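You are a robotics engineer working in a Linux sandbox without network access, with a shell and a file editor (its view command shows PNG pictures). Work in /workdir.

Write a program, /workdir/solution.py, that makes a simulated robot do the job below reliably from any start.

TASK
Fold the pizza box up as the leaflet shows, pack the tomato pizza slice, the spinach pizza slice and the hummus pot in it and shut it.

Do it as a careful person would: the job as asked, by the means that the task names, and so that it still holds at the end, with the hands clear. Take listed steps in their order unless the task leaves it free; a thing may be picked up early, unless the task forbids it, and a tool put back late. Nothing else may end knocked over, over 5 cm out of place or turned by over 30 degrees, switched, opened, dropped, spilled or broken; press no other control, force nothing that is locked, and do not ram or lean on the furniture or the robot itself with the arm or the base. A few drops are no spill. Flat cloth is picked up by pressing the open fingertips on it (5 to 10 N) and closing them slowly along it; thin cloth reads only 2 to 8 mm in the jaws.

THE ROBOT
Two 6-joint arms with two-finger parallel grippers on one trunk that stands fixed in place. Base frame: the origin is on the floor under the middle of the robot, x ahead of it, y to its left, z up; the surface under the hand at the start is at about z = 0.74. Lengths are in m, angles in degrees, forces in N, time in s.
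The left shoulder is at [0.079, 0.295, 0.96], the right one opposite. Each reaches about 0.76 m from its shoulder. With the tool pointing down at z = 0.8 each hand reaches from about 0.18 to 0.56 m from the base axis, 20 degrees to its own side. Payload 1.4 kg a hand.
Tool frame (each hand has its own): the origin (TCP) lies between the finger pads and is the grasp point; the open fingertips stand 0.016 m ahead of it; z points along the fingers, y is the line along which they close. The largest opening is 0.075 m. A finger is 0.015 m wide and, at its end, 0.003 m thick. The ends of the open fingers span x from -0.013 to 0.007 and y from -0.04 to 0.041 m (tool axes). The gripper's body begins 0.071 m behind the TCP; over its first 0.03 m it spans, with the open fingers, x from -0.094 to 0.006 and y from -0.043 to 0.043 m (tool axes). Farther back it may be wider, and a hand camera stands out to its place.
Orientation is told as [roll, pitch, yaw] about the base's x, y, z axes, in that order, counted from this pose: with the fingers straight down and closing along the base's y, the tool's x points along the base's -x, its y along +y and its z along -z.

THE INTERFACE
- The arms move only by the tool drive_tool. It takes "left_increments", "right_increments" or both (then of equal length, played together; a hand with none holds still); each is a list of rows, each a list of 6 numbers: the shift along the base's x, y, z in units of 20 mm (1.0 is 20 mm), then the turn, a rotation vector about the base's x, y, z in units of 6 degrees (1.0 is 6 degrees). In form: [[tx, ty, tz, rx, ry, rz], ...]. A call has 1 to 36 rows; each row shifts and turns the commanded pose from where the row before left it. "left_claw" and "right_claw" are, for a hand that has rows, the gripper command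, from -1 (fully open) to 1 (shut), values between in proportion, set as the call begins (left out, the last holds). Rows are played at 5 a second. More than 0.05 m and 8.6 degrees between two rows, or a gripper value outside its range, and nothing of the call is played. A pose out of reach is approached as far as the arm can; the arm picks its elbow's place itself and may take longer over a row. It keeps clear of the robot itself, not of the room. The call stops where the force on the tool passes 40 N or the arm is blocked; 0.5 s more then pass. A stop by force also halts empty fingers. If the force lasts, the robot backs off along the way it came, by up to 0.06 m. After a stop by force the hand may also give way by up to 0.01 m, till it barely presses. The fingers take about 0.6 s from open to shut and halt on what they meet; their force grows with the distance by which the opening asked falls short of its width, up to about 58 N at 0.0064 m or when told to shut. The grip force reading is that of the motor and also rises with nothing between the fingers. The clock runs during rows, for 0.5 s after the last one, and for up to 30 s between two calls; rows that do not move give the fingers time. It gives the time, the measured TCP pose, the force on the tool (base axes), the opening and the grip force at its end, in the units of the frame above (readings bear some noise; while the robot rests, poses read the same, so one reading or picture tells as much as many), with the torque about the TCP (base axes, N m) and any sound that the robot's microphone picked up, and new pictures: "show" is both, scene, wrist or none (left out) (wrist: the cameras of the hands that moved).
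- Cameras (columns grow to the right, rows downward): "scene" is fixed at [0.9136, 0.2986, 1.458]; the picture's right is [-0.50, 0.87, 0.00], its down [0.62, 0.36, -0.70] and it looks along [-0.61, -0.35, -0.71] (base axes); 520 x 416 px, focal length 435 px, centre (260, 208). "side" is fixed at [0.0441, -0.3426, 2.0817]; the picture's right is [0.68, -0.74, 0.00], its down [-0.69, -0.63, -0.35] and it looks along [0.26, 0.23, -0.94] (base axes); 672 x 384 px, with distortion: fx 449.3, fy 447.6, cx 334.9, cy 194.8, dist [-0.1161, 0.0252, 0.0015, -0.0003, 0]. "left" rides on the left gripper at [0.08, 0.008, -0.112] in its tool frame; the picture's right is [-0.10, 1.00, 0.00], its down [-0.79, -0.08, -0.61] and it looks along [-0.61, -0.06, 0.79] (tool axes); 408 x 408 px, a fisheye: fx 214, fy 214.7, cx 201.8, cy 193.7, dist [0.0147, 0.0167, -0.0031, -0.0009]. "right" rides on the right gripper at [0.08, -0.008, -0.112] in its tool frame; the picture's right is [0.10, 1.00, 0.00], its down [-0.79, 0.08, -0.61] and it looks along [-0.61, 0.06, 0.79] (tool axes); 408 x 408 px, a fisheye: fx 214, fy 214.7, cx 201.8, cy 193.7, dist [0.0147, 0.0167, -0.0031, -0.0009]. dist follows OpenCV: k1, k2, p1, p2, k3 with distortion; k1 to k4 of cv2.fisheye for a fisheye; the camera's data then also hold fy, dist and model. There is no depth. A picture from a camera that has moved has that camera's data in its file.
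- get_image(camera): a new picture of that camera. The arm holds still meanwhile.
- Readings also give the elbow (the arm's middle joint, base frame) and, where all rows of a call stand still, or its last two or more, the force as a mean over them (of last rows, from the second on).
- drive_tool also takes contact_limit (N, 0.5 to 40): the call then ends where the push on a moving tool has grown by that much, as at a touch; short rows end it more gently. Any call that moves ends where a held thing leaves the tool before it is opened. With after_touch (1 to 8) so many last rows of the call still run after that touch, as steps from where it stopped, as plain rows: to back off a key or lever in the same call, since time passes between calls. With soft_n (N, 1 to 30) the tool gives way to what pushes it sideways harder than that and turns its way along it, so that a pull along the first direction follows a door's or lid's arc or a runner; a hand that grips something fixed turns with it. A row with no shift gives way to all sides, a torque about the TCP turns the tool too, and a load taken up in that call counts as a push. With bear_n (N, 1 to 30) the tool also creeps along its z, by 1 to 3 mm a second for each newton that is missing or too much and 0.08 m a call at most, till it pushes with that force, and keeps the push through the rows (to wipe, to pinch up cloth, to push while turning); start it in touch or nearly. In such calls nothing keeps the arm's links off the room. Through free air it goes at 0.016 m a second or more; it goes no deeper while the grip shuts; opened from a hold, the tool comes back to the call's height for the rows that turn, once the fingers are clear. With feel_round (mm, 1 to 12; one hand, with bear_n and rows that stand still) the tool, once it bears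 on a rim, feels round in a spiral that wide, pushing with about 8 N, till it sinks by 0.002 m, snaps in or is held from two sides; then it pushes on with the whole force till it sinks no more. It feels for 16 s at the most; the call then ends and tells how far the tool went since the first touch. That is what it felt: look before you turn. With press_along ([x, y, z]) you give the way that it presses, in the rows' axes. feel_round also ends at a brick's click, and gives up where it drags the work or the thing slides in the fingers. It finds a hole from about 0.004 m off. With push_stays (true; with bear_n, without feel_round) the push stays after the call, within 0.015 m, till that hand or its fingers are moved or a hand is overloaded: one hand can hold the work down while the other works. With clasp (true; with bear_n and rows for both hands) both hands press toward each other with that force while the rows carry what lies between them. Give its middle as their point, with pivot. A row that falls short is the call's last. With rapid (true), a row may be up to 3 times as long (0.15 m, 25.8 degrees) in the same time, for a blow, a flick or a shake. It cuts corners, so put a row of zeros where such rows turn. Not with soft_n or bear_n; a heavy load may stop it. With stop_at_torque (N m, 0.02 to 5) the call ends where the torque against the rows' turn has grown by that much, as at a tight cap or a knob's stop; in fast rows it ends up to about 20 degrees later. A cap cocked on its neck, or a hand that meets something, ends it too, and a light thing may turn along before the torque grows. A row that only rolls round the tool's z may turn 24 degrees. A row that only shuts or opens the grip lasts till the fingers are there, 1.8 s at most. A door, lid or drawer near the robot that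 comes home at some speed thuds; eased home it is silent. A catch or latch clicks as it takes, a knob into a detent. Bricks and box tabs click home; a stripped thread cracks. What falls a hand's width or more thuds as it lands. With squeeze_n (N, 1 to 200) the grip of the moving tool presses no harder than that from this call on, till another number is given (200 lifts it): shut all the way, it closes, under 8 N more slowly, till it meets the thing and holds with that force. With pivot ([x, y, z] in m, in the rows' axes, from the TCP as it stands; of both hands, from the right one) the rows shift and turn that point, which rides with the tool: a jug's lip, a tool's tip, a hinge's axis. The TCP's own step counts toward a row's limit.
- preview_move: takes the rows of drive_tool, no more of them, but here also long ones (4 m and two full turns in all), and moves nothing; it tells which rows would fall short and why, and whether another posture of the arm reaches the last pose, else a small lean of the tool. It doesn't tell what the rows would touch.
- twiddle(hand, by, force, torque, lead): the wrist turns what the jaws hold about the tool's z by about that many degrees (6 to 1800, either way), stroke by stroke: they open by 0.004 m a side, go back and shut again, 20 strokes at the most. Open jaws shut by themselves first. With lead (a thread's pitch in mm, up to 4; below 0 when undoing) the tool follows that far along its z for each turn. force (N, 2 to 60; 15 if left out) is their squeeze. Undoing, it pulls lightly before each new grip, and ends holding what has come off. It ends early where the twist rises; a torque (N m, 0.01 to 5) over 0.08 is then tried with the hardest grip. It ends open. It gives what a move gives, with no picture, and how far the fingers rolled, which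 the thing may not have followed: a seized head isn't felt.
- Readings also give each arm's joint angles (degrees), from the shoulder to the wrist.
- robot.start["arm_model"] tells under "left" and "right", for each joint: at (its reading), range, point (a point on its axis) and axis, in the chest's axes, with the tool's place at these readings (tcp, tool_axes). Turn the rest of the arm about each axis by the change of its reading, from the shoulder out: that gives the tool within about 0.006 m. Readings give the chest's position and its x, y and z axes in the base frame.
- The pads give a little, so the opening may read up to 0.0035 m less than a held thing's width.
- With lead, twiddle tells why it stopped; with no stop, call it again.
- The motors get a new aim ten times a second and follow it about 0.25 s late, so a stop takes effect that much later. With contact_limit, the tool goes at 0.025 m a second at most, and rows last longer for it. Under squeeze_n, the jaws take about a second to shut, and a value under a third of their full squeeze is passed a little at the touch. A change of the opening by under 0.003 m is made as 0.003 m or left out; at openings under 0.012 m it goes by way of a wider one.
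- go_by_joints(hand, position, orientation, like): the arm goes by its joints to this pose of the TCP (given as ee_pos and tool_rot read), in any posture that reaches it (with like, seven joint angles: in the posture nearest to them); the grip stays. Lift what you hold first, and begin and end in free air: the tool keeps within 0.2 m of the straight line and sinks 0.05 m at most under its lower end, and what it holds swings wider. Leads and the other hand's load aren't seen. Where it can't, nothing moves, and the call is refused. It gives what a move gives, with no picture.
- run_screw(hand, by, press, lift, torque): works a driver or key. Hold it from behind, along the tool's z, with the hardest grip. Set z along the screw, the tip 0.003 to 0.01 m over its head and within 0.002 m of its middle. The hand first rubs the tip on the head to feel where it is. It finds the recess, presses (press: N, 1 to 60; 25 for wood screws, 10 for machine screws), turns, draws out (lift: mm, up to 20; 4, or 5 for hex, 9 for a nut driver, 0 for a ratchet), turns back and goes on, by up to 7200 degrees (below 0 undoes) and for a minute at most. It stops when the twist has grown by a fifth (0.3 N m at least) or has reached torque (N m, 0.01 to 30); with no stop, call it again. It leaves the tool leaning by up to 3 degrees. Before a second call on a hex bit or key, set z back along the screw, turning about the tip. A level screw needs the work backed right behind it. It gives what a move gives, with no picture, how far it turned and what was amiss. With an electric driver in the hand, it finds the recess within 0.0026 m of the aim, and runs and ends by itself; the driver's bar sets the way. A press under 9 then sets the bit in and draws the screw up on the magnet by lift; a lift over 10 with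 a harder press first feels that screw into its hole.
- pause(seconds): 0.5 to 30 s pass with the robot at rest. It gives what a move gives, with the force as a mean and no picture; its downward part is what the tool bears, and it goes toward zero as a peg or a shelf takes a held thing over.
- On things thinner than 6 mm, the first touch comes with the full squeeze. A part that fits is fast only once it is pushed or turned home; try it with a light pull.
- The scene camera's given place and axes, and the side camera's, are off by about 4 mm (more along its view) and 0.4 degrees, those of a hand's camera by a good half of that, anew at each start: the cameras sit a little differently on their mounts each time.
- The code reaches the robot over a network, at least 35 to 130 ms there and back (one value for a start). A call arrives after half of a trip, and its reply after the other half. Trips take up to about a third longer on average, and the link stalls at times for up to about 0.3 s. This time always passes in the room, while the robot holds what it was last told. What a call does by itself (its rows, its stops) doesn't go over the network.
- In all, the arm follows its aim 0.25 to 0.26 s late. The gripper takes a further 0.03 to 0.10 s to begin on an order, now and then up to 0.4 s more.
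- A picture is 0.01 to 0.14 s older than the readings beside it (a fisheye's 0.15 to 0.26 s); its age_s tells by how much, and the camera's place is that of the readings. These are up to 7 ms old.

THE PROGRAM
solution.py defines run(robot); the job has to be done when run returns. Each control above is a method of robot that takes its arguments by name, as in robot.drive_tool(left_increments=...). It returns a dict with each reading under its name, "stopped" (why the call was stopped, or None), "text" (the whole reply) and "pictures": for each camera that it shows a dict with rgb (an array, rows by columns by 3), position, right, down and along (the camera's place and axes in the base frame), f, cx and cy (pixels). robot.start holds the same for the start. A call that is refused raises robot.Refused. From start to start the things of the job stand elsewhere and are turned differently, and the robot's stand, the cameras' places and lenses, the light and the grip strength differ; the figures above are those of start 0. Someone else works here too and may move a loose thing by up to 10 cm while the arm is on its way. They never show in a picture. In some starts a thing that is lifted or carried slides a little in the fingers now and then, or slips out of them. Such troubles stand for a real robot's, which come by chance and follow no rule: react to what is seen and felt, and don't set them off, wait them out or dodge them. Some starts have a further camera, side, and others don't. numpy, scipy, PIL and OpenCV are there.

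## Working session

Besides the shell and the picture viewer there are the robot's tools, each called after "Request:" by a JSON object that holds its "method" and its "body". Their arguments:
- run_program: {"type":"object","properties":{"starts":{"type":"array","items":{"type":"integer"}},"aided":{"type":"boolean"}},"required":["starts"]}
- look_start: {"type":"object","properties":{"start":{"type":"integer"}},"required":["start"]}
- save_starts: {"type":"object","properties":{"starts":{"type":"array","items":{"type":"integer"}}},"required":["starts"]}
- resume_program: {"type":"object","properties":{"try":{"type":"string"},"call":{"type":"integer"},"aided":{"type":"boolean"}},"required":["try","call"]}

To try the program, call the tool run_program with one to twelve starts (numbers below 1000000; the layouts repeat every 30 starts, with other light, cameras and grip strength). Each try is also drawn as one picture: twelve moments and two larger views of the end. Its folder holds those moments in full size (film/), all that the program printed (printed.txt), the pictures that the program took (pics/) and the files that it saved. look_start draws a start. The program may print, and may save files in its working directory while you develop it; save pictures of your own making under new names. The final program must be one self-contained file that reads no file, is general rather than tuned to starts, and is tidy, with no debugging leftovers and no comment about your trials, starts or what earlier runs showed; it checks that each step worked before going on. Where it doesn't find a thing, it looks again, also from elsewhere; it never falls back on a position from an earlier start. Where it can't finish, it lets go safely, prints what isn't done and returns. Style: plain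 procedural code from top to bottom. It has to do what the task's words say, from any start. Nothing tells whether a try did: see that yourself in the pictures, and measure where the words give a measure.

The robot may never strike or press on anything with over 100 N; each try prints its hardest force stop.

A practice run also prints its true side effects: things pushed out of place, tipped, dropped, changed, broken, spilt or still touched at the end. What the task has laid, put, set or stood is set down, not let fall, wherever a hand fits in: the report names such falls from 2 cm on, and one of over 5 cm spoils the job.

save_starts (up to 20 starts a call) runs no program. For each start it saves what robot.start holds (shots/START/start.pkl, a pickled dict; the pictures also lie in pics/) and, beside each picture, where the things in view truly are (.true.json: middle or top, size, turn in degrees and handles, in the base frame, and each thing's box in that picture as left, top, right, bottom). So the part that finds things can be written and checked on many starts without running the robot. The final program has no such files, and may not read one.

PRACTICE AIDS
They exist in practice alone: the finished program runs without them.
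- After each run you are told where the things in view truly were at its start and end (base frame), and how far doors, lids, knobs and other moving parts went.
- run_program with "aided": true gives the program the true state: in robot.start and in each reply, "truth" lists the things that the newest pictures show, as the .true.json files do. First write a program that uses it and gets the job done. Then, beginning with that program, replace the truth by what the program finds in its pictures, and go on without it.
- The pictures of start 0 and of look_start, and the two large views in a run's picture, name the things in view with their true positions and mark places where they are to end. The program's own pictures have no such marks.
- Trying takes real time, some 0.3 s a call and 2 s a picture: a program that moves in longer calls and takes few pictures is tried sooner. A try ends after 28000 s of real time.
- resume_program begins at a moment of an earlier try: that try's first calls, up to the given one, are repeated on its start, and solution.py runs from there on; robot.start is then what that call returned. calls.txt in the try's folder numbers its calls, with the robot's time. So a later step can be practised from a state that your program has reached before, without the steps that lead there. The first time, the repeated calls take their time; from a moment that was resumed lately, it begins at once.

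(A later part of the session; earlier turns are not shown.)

```bash
cd /workdir; cat src/a_geom.py src/c_arm.py src/dev.py
```

```text
import numpy as np
import cv2
from scipy.spatial.transform import Rotation


# ---------------------------------------------------------------- poses

def unit(v):
    v = np.asarray(v, float)
    return v / np.linalg.norm(v)


def turn(vector_deg):
    return Rotation.from_rotvec(np.asarray(vector_deg, float), degrees=True).as_matrix()


def turn_vector(matrix):
    return Rotation.from_matrix(matrix).as_rotvec(degrees=True)


def pose(position=(0, 0, 0), matrix=None):
    T = np.eye(4)
    T[:3, 3] = position
    if matrix is not None:
        T[:3, :3] = matrix
    return T


def inverse(T):
    return pose(-T[:3, :3].T @ T[:3, 3], T[:3, :3].T)


def apply(T, points):
    return np.asarray(points, float) @ T[:3, :3].T + T[:3, 3]


def about(point, vector_deg):
    """The motion that turns space about a line through a point."""
    R = turn(vector_deg)
    return pose(np.asarray(point, float) - R @ np.asarray(point, float), R)


def tool_matrix(roll, pitch, yaw):
    return Rotation.from_euler("xyz", [roll, pitch, yaw], degrees=True).as_matrix() @ np.diag([-1.0, 1.0, -1.0])


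def read_pose(reply, hand):
    return pose(reply[hand + "_ee_pos"], tool_matrix(*reply[hand + "_tool_rot"]))


# ---------------------------------------------------------------- cameras

def camera_pose(picture):
    axes = np.stack([picture["right"], picture["down"], picture["along"]], 1)
    u, _, vt = np.linalg.svd(axes)
    return pose(picture["position"], u @ vt)


def project(picture, points):
    """Pixels of points that are given in the camera's own frame."""
    x, y, z = points[..., 0], points[..., 1], points[..., 2]
    if picture.get("model") == "fisheye":
        k = picture["dist"]
        r = np.hypot(x, y) + 1e-12
        angle = np.minimum(np.arctan2(r, z), 1.5)
        a2 = angle * angle
        scale = angle * (1 + a2 * (k[0] + a2 * (k[1] + a2 * (k[2] + a2 * k[3])))) / r
        x, y = x * scale, y * scale
    else:
        z = np.maximum(z, 1e-3)
        x, y = np.clip(x / z, -1.5, 1.5), np.clip(y / z, -1.5, 1.5)
        if picture.get("dist") is not None:
            k1, k2, p1, p2, k3 = picture["dist"]
            r2 = x * x + y * y
            scale = 1 + r2 * (k1 + r2 * (k2 + r2 * k3))
            x, y = (x * scale + 2 * p1 * x * y + p2 * (r2 + 2 * x * x),
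                    y * scale + p1 * (r2 + 2 * y * y) + 2 * p2 * x * y)
    return np.stack([picture["f"] * x + picture["cx"], picture.get("fy", picture["f"]) * y + picture["cy"]], -1)


def sample(image, pixels):
    flat = pixels.reshape(-1, pixels.shape[-2], 2).astype(np.float32)
    values = cv2.remap(image, flat[..., 0], flat[..., 1], cv2.INTER_LINEAR, borderMode=cv2.BORDER_CONSTANT)
    return values.reshape(pixels.shape[:-1] + image.shape[2:])


# ---------------------------------------------------------------- the blank
# Box frame, in m: origin on the table under the floor's middle, x to the far side wall, y to the front wall.

CARD = 0.0026
MID = CARD / 2


def mirrored(half):
    return half + [(-x, y) for x, y in reversed(half)]


def blank_panels():
    """name: (parent, point on the crease, axis of the fold, outline), as the blank lies flat."""
    panels = {
        "floor": (None, (0, 0), (1, 0), mirrored([(91.5, -81.5), (91.5, 81.5)])),
        "front": ("floor", (0, 81.5), (1, 0), mirrored([(91.5, 81.5), (91.5, 130.6)])),
        "top": ("front", (0, 130.6), (1, 0), mirrored([(88.2, 130.6), (88.2, 137.4)])),
        "inner": ("top", (0, 137.4), (1, 0), mirrored([(88.2, 137.4), (86.2, 184.2), (67, 184.2), (65, 187),
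                                                        (35, 187), (33, 184.2)])),
        "back": ("floor", (0, -81.5), (-1, 0), mirrored([(91.5, -130.8), (91.5, -81.5)])),
        "lid": ("back", (0, -130.8), (-1, 0), mirrored([(87, -284.2), (87, -130.8)])),
        "flap": ("lid", (0, -284.2), (-1, 0), mirrored([(70.5, -324.5), (82, -284.2)])),
    }
    for name, s in (("far", 1), ("near", -1)):
        def side(points):
            return [(s * x, y) for x, y in points][::s]
        panels[name + " side"] = ("floor", (s * 91.5, 0), (0, -s),
                                  side([(91.5, -78.3), (140.6, -78.3), (140.6, 78.3), (91.5, 78.3)]))
        panels[name + " front ear"] = (name + " side", (0, 78.3), (1, 0),
                                       side([(94.5, 78.3), (138.8, 78.3), (138.8, 119), (128, 137.5), (94.5, 137.5)]))
        panels[name + " back ear"] = (name + " side", (0, -78.3), (-1, 0),
                                      side([(94.5, -133.5), (128, -133.5), (138.8, -115), (138.8, -78.3), (94.5, -78.3)]))
        panels[name + " wing"] = ("lid", (s * 87, 0), (0, -s),
                                  side([(87, -275.7), (127.6, -261), (127.6, -180), (116.3, -157.7), (104.3, -143.7), (87, -135)]))
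    return {name: (parent, np.array([*point, 0]) / 1000 + [0, 0, MID], np.array([*axis, 0.0]), np.array(outline) / 1000)
            for name, (parent, point, axis, outline) in panels.items()}


PANELS = blank_panels()
HINGES = [name for name in PANELS if name != "floor"]


def panel_poses(angles):
    """For each panel, the motion that takes it from where it lies flat to where it stands at these fold angles."""
    poses = {"floor": np.eye(4)}
    for name in HINGES:
        parent, point, axis, _ = PANELS[name]
        poses[name] = poses[parent] @ about(point, axis * angles.get(name, 0.0))
    return poses


def inside(outline, points):
    """Which of the points lie within a polygon."""
    a, b = outline, np.roll(outline, -1, 0)
    x, y = points[..., 0, None], points[..., 1, None]
    spans = (a[:, 1] > y) != (b[:, 1] > y)
    cross = a[:, 0] + (y - a[:, 1]) * (b[:, 0] - a[:, 0]) / (b[:, 1] - a[:, 1] + 1e-15)
    return (spans & (x < cross)).sum(-1) % 2 == 1
from a_geom import *


# ---------------------------------------------------------------- the arms

HANDS = ("left", "right")
JOINTS = [0, 1, 3, 4, 5, 6]
STIFFNESS = np.array([80.0, 80, 80, 10, 10, 10])      # N m per radian
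TIP = 0.016                                            # the fingertips stand this far ahead of the TCP
WIDEST = 0.075

world = {}                                             # the robot, its last reply and all that is known of the scene


def start_arms(robot):
    reply = robot.start
    world.update(robot=robot, reply=reply)
    for hand in HANDS:
        model = reply["arm_model"][hand]
        chest = pose(reply["chest position"], np.array(reply["chest axes"]).T)
        u, _, vt = np.linalg.svd(chest[:3, :3] @ np.array(model["tool_axes"]).T)
        world[hand] = {
            "points": apply(chest, np.array(model["point"])[JOINTS]),
            "axes": np.array([unit(chest[:3, :3] @ model["axis"][k]) for k in JOINTS]),
            "at": np.array(model["at"])[JOINTS], "range": np.array(model["range"])[JOINTS],
            "tool": pose(apply(chest, model["tcp"]), u @ vt),
            "command": read_pose(reply, hand),
            "offset": np.zeros(6),                     # true joint angles less those read
            "usual offset": np.zeros(6),
            "lag": np.array([[0.33, 1.05, 0.45, 0.55, 0.75, 0.45], [-0.37, -1.15, -0.9, -0.47, -0.8, -0.6]]),
            "push": np.zeros(6),
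        }


def forward(hand, joints):
    """The tool's pose at these joint angles, and its Jacobian."""
    arm = world[hand]
    T, points, axes = np.eye(4), [], []
    for point, axis, angle in zip(arm["points"], arm["axes"], joints - arm["at"]):
        points.append(apply(T, point))
        axes.append(T[:3, :3] @ axis)
        R = cv2.Rodrigues(axis * np.radians(angle))[0]
        T = T @ pose(point - R @ point, R)
    T = T @ arm["tool"]
    return T, np.hstack([np.cross(axes, T[:3, 3] - points), axes]).T


def pose_error(goal, T):
    return np.r_[goal[:3, 3] - T[:3, 3], cv2.Rodrigues(goal[:3, :3] @ T[:3, :3].T)[0].ravel()]


def solve(hand, goal, joints):
    """Joint angles for a tool pose, from a guess near by, and whether they meet it."""
    for _ in range(25):
        T, J = forward(hand, joints)
        error = pose_error(goal, T)
        if np.abs(error).max() < 2e-5:
            return joints, True
        step = np.degrees(np.linalg.solve(J.T @ J + 1e-6 * np.eye(6), J.T @ error))
        joints = joints + step / max(1.0, np.abs(step).max() / 25)
    return joints, False


def read_joints(hand):
    reply = world["reply"]
    return solve(hand, read_pose(reply, hand), np.array(reply[hand + "_joint angles"])[JOINTS])[0]


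def true_pose(hand):
    return forward(hand, read_joints(hand) + world[hand]["offset"])[0]


def tip_pose(point, matrix, finger=0, opening=0.0):
    """The tool's pose that has the fingertips (or one of them: -1 or 1 along the tool's y) at a point."""
    return pose(np.asarray(point, float) - matrix @ [0, finger * opening / 2, TIP], matrix)


def between(a, b, step, turn_step=4.0):
    """Poses from after a up to b, evenly spaced."""
    shift, spin = b[:3, 3] - a[:3, 3], turn_vector(b[:3, :3] @ a[:3, :3].T)
    count = int(max(1, np.ceil(np.linalg.norm(shift) / step), np.ceil(np.linalg.norm(spin) / turn_step)))
    return [pose(a[:3, 3] + shift * k / count, turn(spin * k / count) @ a[:3, :3]) for k in range(1, count + 1)]


def command_rows(hand, path, pushes):
    """Commands that make the soft, rubbing joints follow a path of true poses and push with the given forces."""
    arm = world[hand]
    joints = [read_joints(hand) + arm["offset"]]
    for goal in path:
        joints.append(solve(hand, goal, joints[-1])[0])
    joints = np.array(joints)
    loads = [np.degrees(forward(hand, q)[1].T @ push / STIFFNESS) for q, push in zip(joints, [arm["push"]] + pushes)]
    loads = [load / max(1.0, np.abs(load).max() / 12.5) for load in loads]
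    steps = np.diff(joints, axis=0)
    middle, half = arm["lag"].mean(0), (arm["lag"][0] - arm["lag"][1]) / 2
    commands, lead = [], np.zeros(6)
    for k, step in enumerate(steps):
        ahead = steps[k:k + 3].sum(0) if k + 1 < len(steps) else steps[max(0, k - 2):].sum(0)
        lead = np.where(np.abs(ahead) > 0.06, np.sign(ahead), lead * 0.7)
        if k == 0:
            commands.append(joints[0] + middle + half * lead * 0.8 + loads[0])
        commands.append(joints[k + 1] + middle + half * lead + loads[k + 1])
    return [forward(hand, q - arm["offset"])[0] for q in commands], joints


def play(commands, claws=None, **options):
    """Send lists of commanded poses, one for each hand that moves. Gives whether all was played as asked."""
    rows = {}
    for hand, poses in commands.items():
        rows[hand], last = [], world[hand]["command"]
        for goal in poses:
            for T in between(last, goal, 0.045, 8.0):
                error = pose_error(T, last)
                rows[hand].append(np.r_[error[:3] / 0.02, np.degrees(error[3:]) / 6].round(5).tolist())
                last = T
        world[hand]["command"] = last
    count = max(len(r) for r in rows.values())
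    for first in range(0, count, 36):
        call = dict(options)
        if first + 36 < count:
            call.pop("show", None)
        for hand, r in rows.items():
            call[hand + "_increments"] = (r + [[0.0] * 6] * (count - len(r)))[first:first + 36]
            if claws and hand in claws:
                call[hand + "_claw"] = float(1 - 2 * claws[hand] / WIDEST)
        reply = world["reply"] = world["robot"].drive_tool(**call)
        if reply["stopped"] or "out of reach" in reply["text"]:
            print("stopped:", reply["stopped"], [l for l in reply["text"].split("\n") if "reach" in l])
            for hand in HANDS if reply["stopped"] else rows:
                world[hand].update(command=read_pose(reply, hand), push=np.zeros(6))
            return False
    return True


def follow(hand, path, push=None, push_at=(0, 0, TIP), opening=None, rest=1, learn=False, ramp=4, **options):
    """Take the tool along true poses, one a row, while its push on the work goes over to the given force."""
    arm = world[hand]
    forces = np.broadcast_to(np.zeros(3) if push is None else np.asarray(push, float), (len(path), 3))
    pushes = []
    for k, (T, force) in enumerate(zip(path, forces)):
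        share = min(1, (k + 1) / min(len(path), ramp))
        pushes.append(arm["push"] * (1 - share) + share * np.r_[force, np.cross(T[:3, :3] @ push_at, force)])
    commands, joints = command_rows(hand, path, list(pushes))
    arm["push"] = pushes[-1]
    done = play({hand: commands + commands[-1:] * rest}, None if opening is None else {hand: opening}, **options)
    if done and learn and len(joints) > 3:
        reached = read_joints(hand)
        lag = solve(hand, arm["command"], reached)[0] - reached
        last = joints[-1] - joints[-4]
        for j in np.where((np.abs(last) > 0.4) & (np.abs(last) < 5))[0]:
            way = int(last[j] < 0)
            arm["lag"][way, j] += 0.3 * np.clip(lag[j] - arm["lag"][way, j], -0.5, 0.5)
    return done


def eased(path):
    """The same path, with its last stretch taken more and more slowly."""
    if len(path) < 2:
        return path
    last = between(path[-2], path[-1], 1.0, 360)[-1]
    shift, spin = last[:3, 3] - path[-2][:3, 3], turn_vector(last[:3, :3] @ path[-2][:3, :3].T)
    return path[:-1] + [pose(last[:3, 3] - shift * f, turn(-spin * f) @ last[:3, :3]) for f in (0.45, 0.15, 0.0)]


def move(hand, *goals, step=0.02, turn_step=5.0, **options):
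    path, last = [], true_pose(hand)
    for goal in goals:
        path += between(last, goal, step, turn_step)
        last = goal
    return follow(hand, eased(path), learn=options.get("push") is None, **options)


def settle(hand, goal, within=0.0012, tries=4):
    """Nudge the tool till it is at its goal; a joint that has hardly any way to go is left where it is."""
    arm = world[hand]
    weight = np.array([1000, 1000, 700, 60, 60, 40.0])
    middle, half = arm["lag"].mean(0), (arm["lag"][0] - arm["lag"][1]) / 2
    for _ in range(tries):
        joints = read_joints(hand)
        T, J = forward(hand, joints + arm["offset"])
        error = pose_error(goal, T) * weight
        if np.linalg.norm(error[:3]) < within * 1000 and np.linalg.norm(error[3:]) < 1.5:
            break
        used = np.ones(6, bool)
        for _ in range(6):
            step = np.zeros(6)
            step[used] = np.degrees(np.linalg.lstsq(J[:, used] * weight[:, None], error, rcond=0.002)[0])
            size = np.where(used, np.abs(step), np.inf)
            if size.min() > 0.2 or used.sum() == 2:
                break
            used[size.argmin()] = False
        aims = [joints + middle + f * step + g * half * np.sign(step) for f, g in ((0, 0.6), (0.6, 0.9), (1, 0.95))]
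        play({hand: [forward(hand, q)[0] for q in aims]})
from a_geom import *
from b_track import *
from c_arm import *
import pickle, copy, os
np.set_printoptions(suppress=True,linewidth=200,precision=2)
TRUE={'pizza box right side':'near side','pizza box left side':'far side','pizza box right front ear':'near front ear','pizza box left front ear':'far front ear','pizza box right back ear':'near back ear','pizza box left back ear':'far back ear','pizza box front wall':'front','pizza box wall top':'top','pizza box inner wall':'inner','pizza box back wall':'back','pizza box lid':'lid','pizza box lid flap':'flap','pizza box right lid wing':'near wing','pizza box left lid wing':'far wing'}
def take_truth(reply):
    for t in reply.get('truth',[]):
        if t['name'] in TRUE: world['true angles'][TRUE[t['name']]]=t['now']
        if t['name']=='pizza box': world['true box']=t
def short(a): return {"".join(w[0] for w in k.split()) if " " in k else k:round(float(v)) for k,v in a.items() if abs(v)>0.9}
LOG=[]
def dev_start(robot,state=None,call=None):
    world['base']=0
    if state:
        w=pickle.load(open(state,'rb')); world.update(w); world.update(robot=robot,reply=robot.start); world['base']=(call or w['call'])
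        for h in HANDS: world[h]['push']=np.r_[world[h]['push'],0,0,0][:6]
        return
    start_arms(robot); world['true angles']={}; take_truth(robot.start); b=world['true box']
    world['box']=pose([*b['centre'][:2],0.74],turn([0,0,b['yaw']-180])); world['angles']={}
    for h in HANDS: look(h,first=True)
def save(name):
    world['call']=world['base']+world['robot']._n-1
    pickle.dump({k:v for k,v in world.items() if k not in('robot',)},open(name+'.pkl','wb')); print('saved',name,'at call',world['call'])
def make_view(hand,picture,spread):
    arm=world[hand]; q=read_joints(hand); T,J=forward(hand,q+arm['offset'])
    mount=inverse(read_pose(world['reply'],hand))@camera_pose(picture)
    A=J*np.r_[[np.pi/180]*3,[1]*3][:,None]
    light,free=prepare(picture)
    return dict(picture=picture,pose=T@mount,mount=mount,centre=T[:3,3],light=light,free=free,covariance=A@np.diag((spread*np.array([.3,.5,.5,.8,.8,.8]))**2)@A.T+np.diag([1e-3]*3+[.1]*3)**2)
def look(hand,first=False,tag=''):
    if not first: world['reply']=dict(world['reply'],**world['robot'].get_image(camera=hand))
    reply=world['reply']; take_truth(reply)
    v=make_view(hand,reply['pictures'][hand],3 if first else 1)
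    b=world['true box']; B=pose([*b['centre'][:2],0.74],turn([0,0,b['yaw']-180]))
    ang=dict(world['true angles'])
    before=true_pose(hand)
    LOG.append(dict(hand=hand,reply=reply,view={k:copy.copy(x) for k,x in v.items() if k not in('light','free')},box=B,angles=dict(ang),tag=tag))
    B2,a2,sd=fit_box([v],B,ang,[.0005,.0005,.0002,.1,.1,.3],{},reaches=(25,16,10,6,4,3,3) if first else (10,6,4,3,3))
    T=v['pose']@inverse(v['mount']); q=read_joints(hand)
    if len(v['matched'])>40: world[hand]['offset']=solve(hand,T,q)[0]-q
    world['box']=B2; world['angles']=ang
    LOG[-1].update(pose=v['pose'],box2=B2)
    Tb=inverse(B2)@true_pose(hand); o=reply[hand+'_opening']
    print('look',tag,hand,len(v['matched']),'/',v['expected'],'corr',(pose_error(true_pose(hand),before)[:3]*1000).round(1),'tips',(apply(Tb,[[0,-o/2,TIP],[0,o/2,TIP]])*1000).round(1).tolist(),short(ang),b['centre'],b['yaw'],b['tilt'],'F',reply[hand+'_force'],'g',reply[hand+'_grasp_force'])
def dump(): pickle.dump(LOG,open('log.pkl','wb'))
def mm(*a): return np.array(a,float)/1000
def inbox(point,rpy,finger=0,opening=0): return world['box']@tip_pose(np.array(point)/1000,tool_matrix(*rpy),finger,opening)
def RM(yaw,*turns):
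    R=tool_matrix(0,0,yaw)
    for t in turns: R=turn(t)@R
    return R
def at(point,R,finger=0,opening=0): return world['box']@tip_pose(np.array(point)/1000,R,finger,opening/1000)
def peek(hand,tag=''):
    world['reply']=dict(world['reply'],**world['robot'].get_image(camera=hand)); r=world['reply']; take_truth(r); b=world['true box']
    print(tag,short(world['true angles']),b['centre'][:2],b['yaw'],b['tilt'] or '',rd(hand))

def tp(point,R,local=(0,0,16)): return world['box']@pose(np.array(point)/1000-R@(np.array(local)/1000),R)
def err(h,G): print('   err',(world['box'][:3,:3].T@pose_error(G,true_pose(h))[:3]*1000).round(1))
def where(h,local=(0,0,16)): return (apply(inverse(world['box'])@true_pose(h),np.array(local)/1000)*1000).round(1)

def cosd(a): return np.cos(np.radians(a))
def sind(a): return np.sin(np.radians(a))
def rd(h): r=world['reply']; return f"w {r[h+'_opening']*1000:.1f} g {r[h+'_grasp_force']} F {r[h+'_force']}"

import builtins
def quiet():
    """send prints to a file of their own, so the run's reply stays short"""
    f=open('out.txt','w'); old=builtins.print
    def p(*a,**k): k['file']=f; old(*a,**k); f.flush()
    import c_arm,dev,sys
    for m in list(sys.modules.values()):
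        if getattr(m,'__file__',None) and '/workdir/src' in m.__file__: m.print=p
    return p

def preview(paths):
    call={}; n=max(len(p) for p in paths.values())
    for h,p in paths.items():
        last=world[h]['command']; rows=[]
        for T in p+p[-1:]*(n-len(p)):
            e=pose_error(T,last); rows.append(np.r_[e[:3]/0.02,np.degrees(e[3:])/6].round(5).tolist()); last=T
        call[h+'_increments']=rows
    return world['robot'].preview_move(**call)

SEEN={}
def short(a):
    out={}
    for k,v in a.items():
        if abs(v-SEEN.get(k,0))>0.9: SEEN[k]=v; out["".join(w[0] for w in k.split()) if " " in k else k]=round(float(v))
    return out
```

```bash
cd /workdir; cat src/d_fold.py src/b_track.py
```

```text
from dev import *

CREASE = 0.0042 / 0.157        # N m for each degree of spring and metre of crease
LENGTH = {"far side": 157, "near side": 157, "far wing": 140, "near wing": 140, "flap": 164}

def crease_frame(name, along):
    parent, point, axis, _ = PANELS[name]
    out = np.cross([0, 0, 1.0], axis)
    T = pose(point + np.abs(axis) * along / 1000, np.stack([out, -axis, [0, 0, 1]], 1))
    return world["box"] @ panel_poses(world["angles"])[parent] @ T

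def wrench(T, at_, force):
    return np.r_[force, np.cross(T[:3, :3] @ at_, force)]

def stiffness(hand, at_):
    T, J = forward(hand, read_joints(hand))
    Jp = J[:3] + np.cross(J[3:].T, T[:3, :3] @ at_).T
    return np.linalg.inv(Jp @ (Jp / STIFFNESS).T)

def first_lift(hand, name, along, yaw, top, L=49, inset=2, squeeze=17, press=24, step=6, slack=11):
    R0 = tool_matrix(0, 0, yaw); wide = (L + inset + slack) / 1000
    def frame():
        C = crease_frame(name, along)
        R = world["box"][:3, :3] @ R0
        return C, R, -np.sign(R[:, 1] @ C[:3, 0])
    def G(z, w=wide):
        C, R, inner = frame()
        return tip_pose(apply(C, mm(-inset, 0, z + 1.3)), turn(2.3 * C[:3, 1]) @ R, inner, w)
    move(hand, G(70), G(25), opening=wide, squeeze_n=200); look(hand)
    move(hand, G(8), step=0.01); settle(hand, G(8)); move(hand, G(0), step=0.003, push=[0, 0, 0])
    follow(hand, [G(0)] * 3, push=[0, 0, -12]); print('  pressed', rd(hand))
    follow(hand, [G(0, wide - slack / 1000 * f) for f in (0, .25, .5, .75, 1, 1, 1)], push=[0, 0, -12], opening=0, squeeze_n=9); peek(hand, "closed")
    T = true_pose(hand)
    follow(hand, [T] * 4, push=[0, 0, -press]); follow(hand, [T] * 2, push=[0, 0, -press], opening=0, squeeze_n=squeeze); peek(hand, "gripped")
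    C, R, inner = frame(); T0 = true_pose(hand)
    pivot = apply(T0, [0, inner * world["reply"][hand + "_opening"] / 2, TIP])
    for a in range(step, top + 1, step):
        w = world["reply"][hand + "_opening"]
        ok = follow(hand, [tip_pose(pivot, turn(-C[:3, 1] * (a - f * step)) @ T0[:3, :3], inner, w) for f in (.67, .33, 0)],
                    push=[0, 0, -press + max(0, a - 18) * 0.25], push_at=(0, inner * w / 2, TIP))
        if not ok or world["reply"][hand + "_opening"] < 0.02: break
        if a % 12 == 0: peek(hand, f"  roll {a}")
    peek(hand, f"rolled {a}")
    T = true_pose(hand); w = world["reply"][hand + "_opening"]
    follow(hand, [T] * 3 + [pose([0, 0, z]) @ T for z in (.002, .004, .006)], push=[0, 0, 0], opening=min(w + 0.008, WIDEST), squeeze_n=200)
    play({hand: [world[hand]["command"]] * 2}, {hand: WIDEST})
    move(hand, T @ pose([0, 0, -0.045]), G(70)); look(hand)

def hold(hand, u, v, R=None, press=25):
    s = 1 if hand == "right" else -1
    if R is None: R = RM(0, [35 * s, 0, 0])
    G = lambda z: tp((u, v, z + 2.6 + 2), R)
    move(hand, G(90), opening=0, squeeze_n=200); look(hand)
    move(hand, G(10)); settle(hand, G(10), within=0.002); move(hand, G(0), step=0.004, push=[0, 0, 0])
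    follow(hand, [G(0)] * 6, push=[0, 0, -press], rest=2); look(hand, tag="held")

def unhold(hand, up=90):
    T = true_pose(hand)
    follow(hand, [T] * 4 + [pose([0, 0, z]) @ T for z in (.003, .008)], push=[0, 0, 0])
    move(hand, pose([0, 0, up / 1000]) @ T)

def moment(a, s, length):
    return CREASE * length / 1000 * max(0, min(a - s, a - 0.66 * (a - 20)))

def bear(hand, poses, forces, at_, rows=4, gain=0.4, tag="", **options):
    extra = np.zeros(3)
    for k in range(0, len(poses), rows):
        if not follow(hand, poses[k:k + rows], push=[f + extra for f in forces[k:k + rows]], push_at=at_, **options): raise SystemExit
        T = true_pose(hand); e = apply(poses[k:k + rows][-1], at_) - apply(T, at_)
        d = np.clip(stiffness(hand, at_) @ e * gain, -1, 1); extra += d; world[hand]["push"] += wrench(T, at_, d)
        B = world["box"][:3, :3].T
        peek(hand, f"{tag} at {where(hand, at_ * 1000)} err {(B @ e * 1000).round(1)} F {(B @ world[hand]['push'][:3]).round(1)}")

def sweep(hand, name, along, R0, L, top, extra_moment=lambda a: 0, yields=0.88):
    def frame():
        C = crease_frame(name, along); R = world["box"][:3, :3] @ R0
        return C, R, np.sign(R[:, 1] @ C[:3, 0])
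    C, R, outer = frame()
    at_ = mm(7 if abs(R0[2, 0]) > 0.1 else 0, outer * 37.5, 16)
    def G(r, z): return pose(apply(C, mm(r, 0, z)) - R @ at_, R)
    def here(): return apply(inverse(C) @ true_pose(hand), at_)[[0, 2]] * 1000
    s = world["angles"][name]; c = L - 13
    r0, z0 = L * cosd(s) + 9, max(1.5, L * sind(s) - 14)
    move(hand, G(r0, 70), opening=WIDEST, squeeze_n=200); look(hand); C, R, outer = frame()
    move(hand, G(r0, z0 + 1), step=0.01); settle(hand, G(r0, z0), within=0.002)
    follow(hand, [G(r, z0) for r in np.linspace(r0, r0 - 9, 4)] + [G(r0 - 9, z0)] * 3, push=C[:3, :3] @ [-2, 0, 0], push_at=at_)
    def angle():
        r, z = here()
        return max(s, np.degrees(np.arccos(min(1, (r - 1) / L)))) if r > 1.3 else np.degrees(np.arctan2(z, r) + 1.3 / np.hypot(r, z))
    def spot(a, c):
        if a < 90: return np.array([L * cosd(a) + 1.3 * sind(a), L * sind(a) - L + c])
        return c * np.array([cosd(a), sind(a)]) + 1.3 * np.array([sind(a), -cosd(a)])
    def force(a, c, extra):
        M = yields * LENGTH[name] * np.clip((a - s + 4) / (21 + 0.56 * s), 0, 1) + extra_moment(a) * 1000
        if a < 90: return np.array([-(M / (L * sind(max(a, 30))) + extra), 0, 0])
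        return (M / c + extra) * np.array([-sind(a), 0, cosd(a)])
    extra = 0
    for _ in range(30):
        a = angle(); r, z = here(); c_now = L - (L * sind(a) - z) if a < 90 else np.hypot(r, z)
        if a > top - 2: break
        step = min(14, max(4, (top - a) * 0.6)); slide = np.clip(c - c_now, -3, 1) * (a > 55)
        rows = [(a + step * f, c_now + slide * f) for f in (.33, .67, 1)]
        down = lambda a: np.array([cosd(a), 0, sind(a)]) * np.clip((c - c_now) * 0.5, -3, 0) * (55 < a < 130)
        if not follow(hand, [G(*spot(*x)) for x in rows], push=[C[:3, :3] @ (force(*x, extra) + down(x[0])) for x in rows], push_at=at_, ramp=2): raise SystemExit
        gone = angle() - a
        extra = np.clip(extra * 0.9 + (step - gone) * 0.045, -2, 2.5)
        peek(hand, f"{name} {a:.0f}+{step:.0f} -> {angle():.0f} at {here().round(1)} extra {extra:.1f} F {np.linalg.norm(world[hand]['push'][:3]):.1f}")
    a = angle(); c_now = np.hypot(*here()); end = 0.64 * (a - 17) - 2
    back = np.linspace(a, max(end, 60), 7)[1:]; f = world[hand]["push"][:3]
    follow(hand, [G(*spot(x, c_now)) for x in back], push=[C[:3, :3] @ force(x, c_now, 0) * k for x, k in zip(back, np.linspace(.6, 0, 6))], push_at=at_, ramp=1)
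    r, z = spot(back[-1], c_now)
    move(hand, G(r + 12, z + 6), G(r + 14, 90), step=0.01); look(hand, tag="swept")

def ear(hand, side, end, top=159, squeeze=16, start=0, z=31):
    su, sv = (1 if side == "far" else -1), (1 if end == "front" else -1)
    name = f"{side} {end} ear"; d = 44 if su > 0 else 33
    def G(a, z, out=0):
        way = 90 * sv + su * sv * a
        return tp((su * (91.5 + out) + d * cosd(way), sv * 78.3 + d * sind(way), z), RM(way - 180 * (su > 0)))
    lean = 36 * cosd(world["angles"][side + " side"]) + d * sind(start - world["angles"].get(name, 0))
    move(hand, G(start, 100, lean), opening=0.05, squeeze_n=200); move(hand, G(start, 68, lean)); look(hand)
    move(hand, G(start, z + 1, lean), step=0.01); settle(hand, G(start, z, lean), within=0.002); peek(hand, f"  down {where(hand)}")
    follow(hand, [G(start, z, lean * f) for f in (1, 1, 1, .7, .4, 0, 0)], opening=0, squeeze_n=squeeze); peek(hand, f"  pinched {where(hand)}")
    for a0, a1 in ((start, 55), (55, 110), (110, top)):
        follow(hand, [G(a, z) for a in np.linspace(a0, a1, 8)[1:]]); peek(hand, f"  twist {a1} {where(hand)}")
    follow(hand, [G(a, z) for a in np.linspace(top, 92, 10)[1:]]); peek(hand, f"  back {where(hand)}")
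    follow(hand, [G(92, z)] * 3, opening=0.02, squeeze_n=200)
    move(hand, G(92, 100)); look(hand, tag="ear")

def sounds(): return [l for l in world['reply']['text'].split('\n') if 'ound' in l or 'click' in l] or ''

def front(hand="left", u=-5, tilt=0, upto=99):
    B = world["box"][:3, :3]
    def G(v, z, lean, w): return tp((u, v, z), RM(0, [0, -tilt, 0], [-lean, 0, 0]), (0, -w / 2, 16))
    move(hand, G(196, 70, 30, 0), opening=0, squeeze_n=200); move(hand, G(196, 30, 30, 0)); look(hand)
    move(hand, G(196, 5, 30, 0), step=0.008); settle(hand, G(196, 3, 30, 0), within=0.002); peek(hand, f"down {where(hand)}")
    way = np.array([(196, 3, 30, 0, 0, 0), (183, 3, 30, 0, -1, 0), (179, 15, 30, 0, -1.5, 0), (174, 29, 30, 0, -2, 0), (168, 39.5, 30, 0, -2.3, 0), (152, 58.5, 30, 0, -2.5, 0), (130, 75, 30, 0, -2.3, -.4),
                    (105, 84, 30, 20, -2.1, -1), (77, 84, 32, 40, -2.1, -2), (59, 76, 34, 58, -2, -3.5), (49, 65, 35, 58, -1.8, -5), (44, 53, 35, 56, -1.5, -7), (43, 45, 28, 48, -2, -8),
                    (43, 37, 16, 45, -3, -8), (45, 31, 4, 42, -3, -7)])
    extra = np.zeros(3)
    for a, b in zip(way, way[1:upto]):
        for again in range(3):
            rows = [a + (b - a) * f for f in ((1, 1, 1) if again else (.25, .5, .75, 1))]
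            poses = [G(*r[:4]) for r in rows]; at_ = mm(0, -b[3] / 2, 16)
            follow(hand, poses, push=[B @ [0, *r[4:]] + extra for r in rows], push_at=at_, opening=b[3] / 1000)
            T = true_pose(hand); e = apply(poses[-1], at_) - apply(T, at_)
            d = np.clip(stiffness(hand, at_) @ e * 0.5, -1.5, 1.5); extra += d; world[hand]["push"] += wrench(T, at_, d)
            peek(hand, f"aim {b[:2]} at {where(hand, at_ * 1000)} F {(B.T @ world[hand]['push'][:3]).round(1)} {sounds()}")
            if e[2] > -0.005 or b[0] > 70 and b[1] > 20: break
    if upto < 99: return
    save('rolled')
    close_wall(hand, u)

def close_wall(hand, u):
    def G(v, z): return tp((u, v, z), RM(0))
    def st(tag): peek(hand, f"{tag} {where(hand)} {sounds()}")
    follow(hand, [G(66, 30)] * 3, push=world["box"][:3, :3] @ [0, -1, -3]); st("upright")
    play({hand: [world[hand]["command"]] * 8}, {hand: 0}, squeeze_n=14); st("closed")
    T = true_pose(hand); z = where(hand)[2]
    follow(hand, [G(77, z)] * 4); st("centred"); save('closed')
    for f in (8, 14, 20, 24, 27):
        follow(hand, [G(77, where(hand)[2])] * 4, push=[0, 0, -f]); st(f"press {f}")
        if where(hand)[2] < 8: break
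    T = true_pose(hand)
    follow(hand, [T] * 4); follow(hand, [T] * 4, opening=0.035, squeeze_n=200); st("opened")
    move(hand, pose([0, 0, 0.08]) @ T); look(hand)

def rehold(hand, press=22):
    if abs(world[hand]["push"][2]) < 5:
        T = true_pose(hand); follow(hand, [T] * 4, push=[0, 0, -press])

def ways(hand, way, u=-5, tilt=0, tol=5):
    B = world["box"][:3, :3]; way = np.array(way, float)
    def G(v, z, lean, w): return tp((u, v, z), RM(0, [0, -tilt, 0], [-lean, 0, 0]), (0, -w / 2, 16))
    extra = np.zeros(3)
    for a, b in zip(way, way[1:]):
        for again in range(3):
            rows = [a + (b - a) * f for f in ((1, 1, 1) if again else (.25, .5, .75, 1))]
            poses = [G(*r[:4]) for r in rows]; at_ = mm(0, -b[3] / 2, 16)
            ok = follow(hand, poses, push=[B @ [0, *r[4:]] + extra for r in rows], push_at=at_, opening=b[3] / 1000)
            T = true_pose(hand); e = apply(poses[-1], at_) - apply(T, at_)
            d = np.clip(stiffness(hand, at_) @ e * 0.5, -1.5, 1.5); extra += d
            peek(hand, f"aim {b[:2]} at {where(hand, at_ * 1000)} F {(B.T @ world[hand]['push'][:3]).round(1)} {sounds()}")
            if ok: world[hand]["push"] += wrench(T, at_, d)
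            else: rehold("right")
            if e[2] > -tol / 1000: break
        if e[2] < -0.012: print('stuck'); return
def FG(v, z, lean, w, u=-5): return tp((u, v, z), RM(0, [-lean, 0, 0]), (0, -w / 2, 16))

def arc(f): return np.array([81.5 + 49.1 * cosd(f), 1.3 + 49.1 * sind(f)])
def prebend(hand="left", u=-5, to=98, deep=0):
    a = world["angles"]; f0 = a["front"]; al0 = f0 + a["top"] + a["inner"]; B = world["box"][:3, :3]
    def G(f, al, back=0): return tp((u, *(arc(f) + back * np.array([cosd(al), sind(al)]))), RM(0, [al - 90, 0, 0]))
    def st(tag): peek(hand, f"{tag} {where(hand)} {sounds()}")
    move(hand, G(f0, al0, 75), opening=0.036, squeeze_n=200); look(hand)
    move(hand, G(f0, al0, -deep), step=0.01); settle(hand, G(f0, al0, -deep)); st(f"in {arc(f0).round(1)}")
    follow(hand, [G(f0, al0, -deep)] * 5, opening=0); st("clamped")
    fs, als = np.linspace(f0, 3, 13)[1:], np.linspace(al0, to + 3, 13)[1:]
    bear(hand, [G(f, al, -deep) for f, al in zip(fs, als)], [B @ [0, sind(f), -cosd(f)] * min(6, 2 + (f0 - f) * 0.2) for f in fs], mm(0, 0, 16), tag="bend")
    fs, als = np.linspace(3, 40, 9)[1:], np.linspace(to + 3, 95, 9)[1:]
    bear(hand, [G(f, al, -deep) for f, al in zip(fs, als)], [B @ [0, sind(f), -cosd(f)] * (4 - f * 0.14) for f in fs], mm(0, 0, 16), tag="back")
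    follow(hand, [G(40, 95)] * 3, opening=0.036); st("open")
    move(hand, G(40, 95, 75)); look(hand, tag="prebent")

def on_inner(f, t, i, c, off=1.3):
    al = f + t + i
    return arc(f) + 6.8 * np.array([cosd(f + t), sind(f + t)]) + c * np.array([cosd(al), sind(al)]) + off * np.array([sind(al), -cosd(al)])
def roll(hand="left", u=-5):
    f0 = world["angles"]["front"]; B = world["box"][:3, :3]
    def G(v, z, lean, w): return tp((u, v, z), RM(0, [-lean, 0, 0]), (0, w / 2, 16))
    def st(tag): peek(hand, f"{tag} {where(hand, (0, world['reply'][hand + '_opening'] * 500, 16))} {sounds()}")
    def tip(f): return np.array([81.5, 1.3]) + 41 * np.array([cosd(f), sind(f)]) + (1.3 + 8 * sind(max(0, 50 - f))) * np.array([sind(f), -cosd(f)])
    def go(rows, forces):
        for again in range(3):
            ok = follow(hand, [G(*r) for r in rows], push=[B @ [0, *f] for f in forces], push_at=mm(0, rows[-1][3] / 2, 16), opening=rows[-1][3] / 1000)
            if ok: break
            rehold("right"); rows, forces = rows[-1:] * 3, forces[-1:] * 3
        st(f"aim {np.round(rows[-1])}")
    s = tip(f0) + [10, -2]
    move(hand, G(s[0] + 45, s[1] + 60, 40, 75), opening=0.075, squeeze_n=200); move(hand, G(*s, 40, 75), step=0.01); st("beside")
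    for fs in np.linspace(f0, 91, 16).reshape(4, 4):
        go([(*tip(f), 40, 75) for f in fs], [np.array([-sind(f), cosd(f)]) * np.interp(f, [f0, 80, 91], [1, 4, 5]) for f in fs])
    way = np.array([(82.8, 42, 40, 75, -5, 0), (82.8, 42, 40, 50, -5, -.5), (82.8, 41, 20, 44, -5, -3), (82.8, 40, 2, 41, -4.5, -5), (82.8, 30, 0, 36, -3, -9), (82.8, 22, 0, 29, -2, -9), (82.8, 17, 0, 22, -1, -9)])
    for a, b in zip(way, way[1:]):
        rows = [a + (b - a) * f for f in (.2, .4, .6, .8, 1)]
        go([r[:4] for r in rows], [r[4:] for r in rows])
    save('straddled')
    T = tp((u, 78, where(hand)[2]), RM(0))
    follow(hand, [T] * 8, opening=0, squeeze_n=14, push=[0, 0, -3]); st("closed")
    follow(hand, [tp((u, 78, where(hand)[2]), RM(0))] * 5, opening=0, squeeze_n=25, push=[0, 0, -10]); st("pressed")
    T = true_pose(hand)
    follow(hand, [T] * 4); follow(hand, [T] * 4, opening=0.035, squeeze_n=200); st("opened")
    move(hand, pose([0, 0, 0.08]) @ T); look(hand, tag="rolled")

def drag(hand, shift, spin=0):
    G = lambda z: tp((0, 78, z), RM(0))
    move(hand, G(90), opening=0.04, squeeze_n=200); look(hand)
    move(hand, G(30), step=0.01); settle(hand, G(30), within=0.002)
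    follow(hand, [G(30)] * 5, opening=0, squeeze_n=40); peek(hand, f"pinched {where(hand)}")
    T = true_pose(hand); M = pose(world["box"][:3, :3] @ mm(*shift, 0)) @ about(world["box"][:3, 3], [0, 0, spin])
    move(hand, M @ T, step=0.008); settle(hand, M @ T, within=0.002); world["box"] = M @ world["box"]; peek(hand, f"dragged {where(hand)}")
    follow(hand, [M @ T] * 3, opening=0.04, squeeze_n=200); move(hand, G(100)); look(hand, tag="dragged")
from a_geom import *


# ---------------------------------------------------------------- fitting the box to pictures

def rim_samples(step=0.004):
    """Points along the cut edges of the blank: panel number, place, direction and outward normal."""
    rows = []
    for number, (_, _, _, outline) in enumerate(PANELS.values()):
        for a, b in zip(outline, np.roll(outline, -1, 0)):
            length = np.linalg.norm(b - a)
            along = (b - a) / length
            out = np.array([along[1], -along[0]])
            count = int(length / step)
            for i in range(count if length > 0.008 else 0):
                point = a + (b - a) * (i + 0.5) / count
                if not any(inside(panel[3], point + out * 0.0005) for panel in PANELS.values()):
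                    rows.append([number, *point, MID, *along, 0, *out, 0])
    rows = np.array(rows)
    return rows[:, 0].astype(int), rows[:, 1:4], rows[:, 4:7], rows[:, 7:10]


RIM_PANEL, RIM_POINT, RIM_ALONG, RIM_OUT = rim_samples()


def chain(name):
    return [] if name == "floor" else chain(PANELS[name][0]) + [name]


MOVED_BY = np.array([[hinge in chain(name) for hinge in HINGES] for name in PANELS])


def first_hit(poses, eye, points, skip):
    """For rays from the eye through the points: how far along they first meet a panel (1 is at the point)."""
    nearest = np.full(len(points), np.inf)
    for number, name in enumerate(PANELS):
        back = inverse(poses[name])
        start = apply(back, eye)
        ray = apply(back, points) - start
        face = CARD if start[2] > MID else 0.0
        t = (face - start[2]) / (ray[:, 2] + 1e-12)
        hit = (t > 0) & (skip != number) & inside(PANELS[name][3], start[:2] + t[:, None] * ray[:, :2])
        nearest = np.where(hit, np.minimum(nearest, t), nearest)
    return nearest


def rim_in_space(box, angles, eye):
    """The rim points as seen from the eye: places on the silhouette, directions, normals, and the panels' poses."""
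    poses = {name: box @ T for name, T in panel_poses(angles).items()}
    T = np.array(list(poses.values()))[RIM_PANEL]
    R = T[:, :3, :3]
    point = np.einsum("nij,nj->ni", R, RIM_POINT) + T[:, :3, 3]
    along, out = np.einsum("nij,nj->ni", R, RIM_ALONG), np.einsum("nij,nj->ni", R, RIM_OUT)
    sight = eye - point
    facing = np.sign((sight * R[:, :, 2]).sum(1))
    point = point - (np.sign((sight * out).sum(1)) * facing * MID)[:, None] * R[:, :, 2]
    return point, along, out, poses


def prepare(picture):
    """Brightness for finding edges, and a map of what is neither the robot's dark body nor outside the lens."""
    rgb = picture["rgb"].astype(np.float32)
    light = cv2.GaussianBlur(0.4 * rgb[..., 1] + 0.6 * rgb[..., 2], (0, 0), 0.6)
    soft = cv2.GaussianBlur(rgb, (0, 0), 1.0)
    dark = soft[..., 0] < 55
    return light, 1 - cv2.dilate(dark.astype(np.uint8), np.ones((5, 5), np.uint8)).astype(np.float32)


def find_rim(view, box, angles, reach):
    """Look for the card's edge across each visible rim point. Gives the points' numbers, pixels and directions."""
    picture, eye, back = view["picture"], view["pose"][:3, 3], inverse(view["pose"])
    point, along, out, poses = rim_in_space(box, angles, eye)
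    pixel = project(picture, apply(back, point))
    tangent = project(picture, apply(back, point + along * 1e-3)) - pixel
    outward = project(picture, apply(back, point + out * 1e-3)) - pixel
    normal = np.stack([tangent[:, 1], -tangent[:, 0]], 1) / (np.linalg.norm(tangent, axis=1)[:, None] + 1e-9)
    normal *= np.where((normal * outward).sum(1) < 0, -1, 1)[:, None]
    height, width = picture["rgb"].shape[:2]
    seen = (pixel > 3).all(1) & (pixel < [width - 4, height - 4]).all(1) & (apply(back, point)[:, 2] > 0.01)
    seen &= first_hit(poses, eye, point, RIM_PANEL) > 1 - 0.002 / np.linalg.norm(point - eye, axis=1)
    aside = np.cross(along, point - eye)
    aside *= (np.sign((aside * out).sum(1)) / (np.linalg.norm(aside, axis=1) + 1e-12))[:, None]
    clear = np.isinf(first_hit(poses, eye, point + aside * 0.002, RIM_PANEL))
    clear &= np.isinf(first_hit(poses, eye, point + aside * 0.005, RIM_PANEL))
    index = np.where(seen & clear)[0]
    if len(index) == 0:
        return index, pixel[index], normal[index], 0
    steps = np.arange(-reach - 3, reach + 3.01, 0.5)
    line = pixel[index, None] + steps[None, :, None] * normal[index, None]
    light, free = sample(view["light"], line), sample(view["free"], line) > 0.9
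    slope = ((light[:, 4:] - light[:, :-4]) / (np.median(light, 1)[:, None] + 20))[:, 2:-2]
    slope *= free[:, :-8] & free[:, 8:] & free[:, 4:-4]
    steps = steps[4:-4]
    j = np.clip(np.argmax(slope * np.exp(-0.3 * (steps / reach) ** 2), 1), 1, len(steps) - 2)
    i = np.arange(len(j))
    a, b, c = slope[i, j - 1], slope[i, j], slope[i, j + 1]
    shift = steps[j] + 0.5 * np.clip(0.5 * (a - c) / (a - 2 * b + c - 1e-9), -1, 1)
    good = (b > 0.1) & (a > 0) & (c > 0)
    found = pixel[index] + shift[:, None] * normal[index]
    return index[good], found[good], normal[index][good], int(free[:, free.shape[1] // 2].sum())


def fit_box(views, box, angles, box_spread, angle_spread, reaches=(16, 10, 6, 4, 3, 3)):
    """Adjust the box's pose, its fold angles and the cameras' poses till the card's edges match the pictures."""
    size = 6 + len(HINGES)
    prior = np.zeros((size + 6 * len(views),) * 2)
    spreads = np.r_[box_spread, [angle_spread.get(name, 0.3) for name in HINGES]]
    prior[:size, :size] = np.diag(spreads ** -2.0)
    for k, view in enumerate(views):
        prior[size + 6 * k:size + 6 * k + 6, size + 6 * k:size + 6 * k + 6] = np.linalg.inv(view["covariance"])
    angles, moved = dict(angles), np.zeros(len(prior))
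    for reach in reaches:
        matches = [find_rim(view, box, angles, reach) for view in views]
        scale = max(0.6, reach / 5)
        for _ in range(3):
            rows, errors = [], []
            for k, (view, (index, found, normal, _)) in enumerate(zip(views, matches)):
                back = inverse(view["pose"])
                point, _, _, poses = rim_in_space(box, angles, view["pose"][:3, 3])
                point = point[index]
                pixel = project(view["picture"], apply(back, point))
                slope = np.stack([((project(view["picture"], apply(back, point + d)) - pixel) * normal).sum(1) / 1e-4
                                  for d in np.eye(3) * 1e-4], 1)
                row = np.zeros((len(index), len(prior)))
                row[:, :3], row[:, 3:6] = slope, np.radians(np.cross(point - box[:3, 3], slope))
                for j, name in enumerate(HINGES):
                    parent, crease, axis, _ = PANELS[name]
                    lever = np.cross(poses[parent][:3, :3] @ axis, point - apply(poses[parent], crease))
                    row[:, 6 + j] = np.radians((lever * slope).sum(1)) * MOVED_BY[RIM_PANEL[index], j]
                row[:, size + 6 * k:size + 6 * k + 3] = -slope
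                row[:, size + 6 * k + 3:size + 6 * k + 6] = -np.radians(np.cross(point - view["centre"], slope))
                rows.append(row)
                errors.append(((pixel - found) * normal).sum(1))
            J, error = np.vstack(rows), np.concatenate(errors)
            weight = 0.25 / (scale ** 2 + error ** 2)
            information = J.T @ (J * weight[:, None]) + prior
            step = -np.linalg.solve(information, J.T @ (weight * error) + prior @ moved)
            moved += step
            box = pose(step[:3]) @ about(box[:3, 3], step[3:6]) @ box
            for j, name in enumerate(HINGES):
                angles[name] = angles.get(name, 0.0) + step[6 + j]
            for k, view in enumerate(views):
                d = step[size + 6 * k:size + 6 * k + 6]
                view["pose"] = pose(d[:3]) @ about(view["centre"], d[3:]) @ view["pose"]
    for view, match, error in zip(views, matches, errors):
        view["matched"], view["expected"] = match[0][np.abs(error) < 1.0], match[3]
    return box, angles, np.sqrt(np.diag(np.linalg.inv(information)))
```

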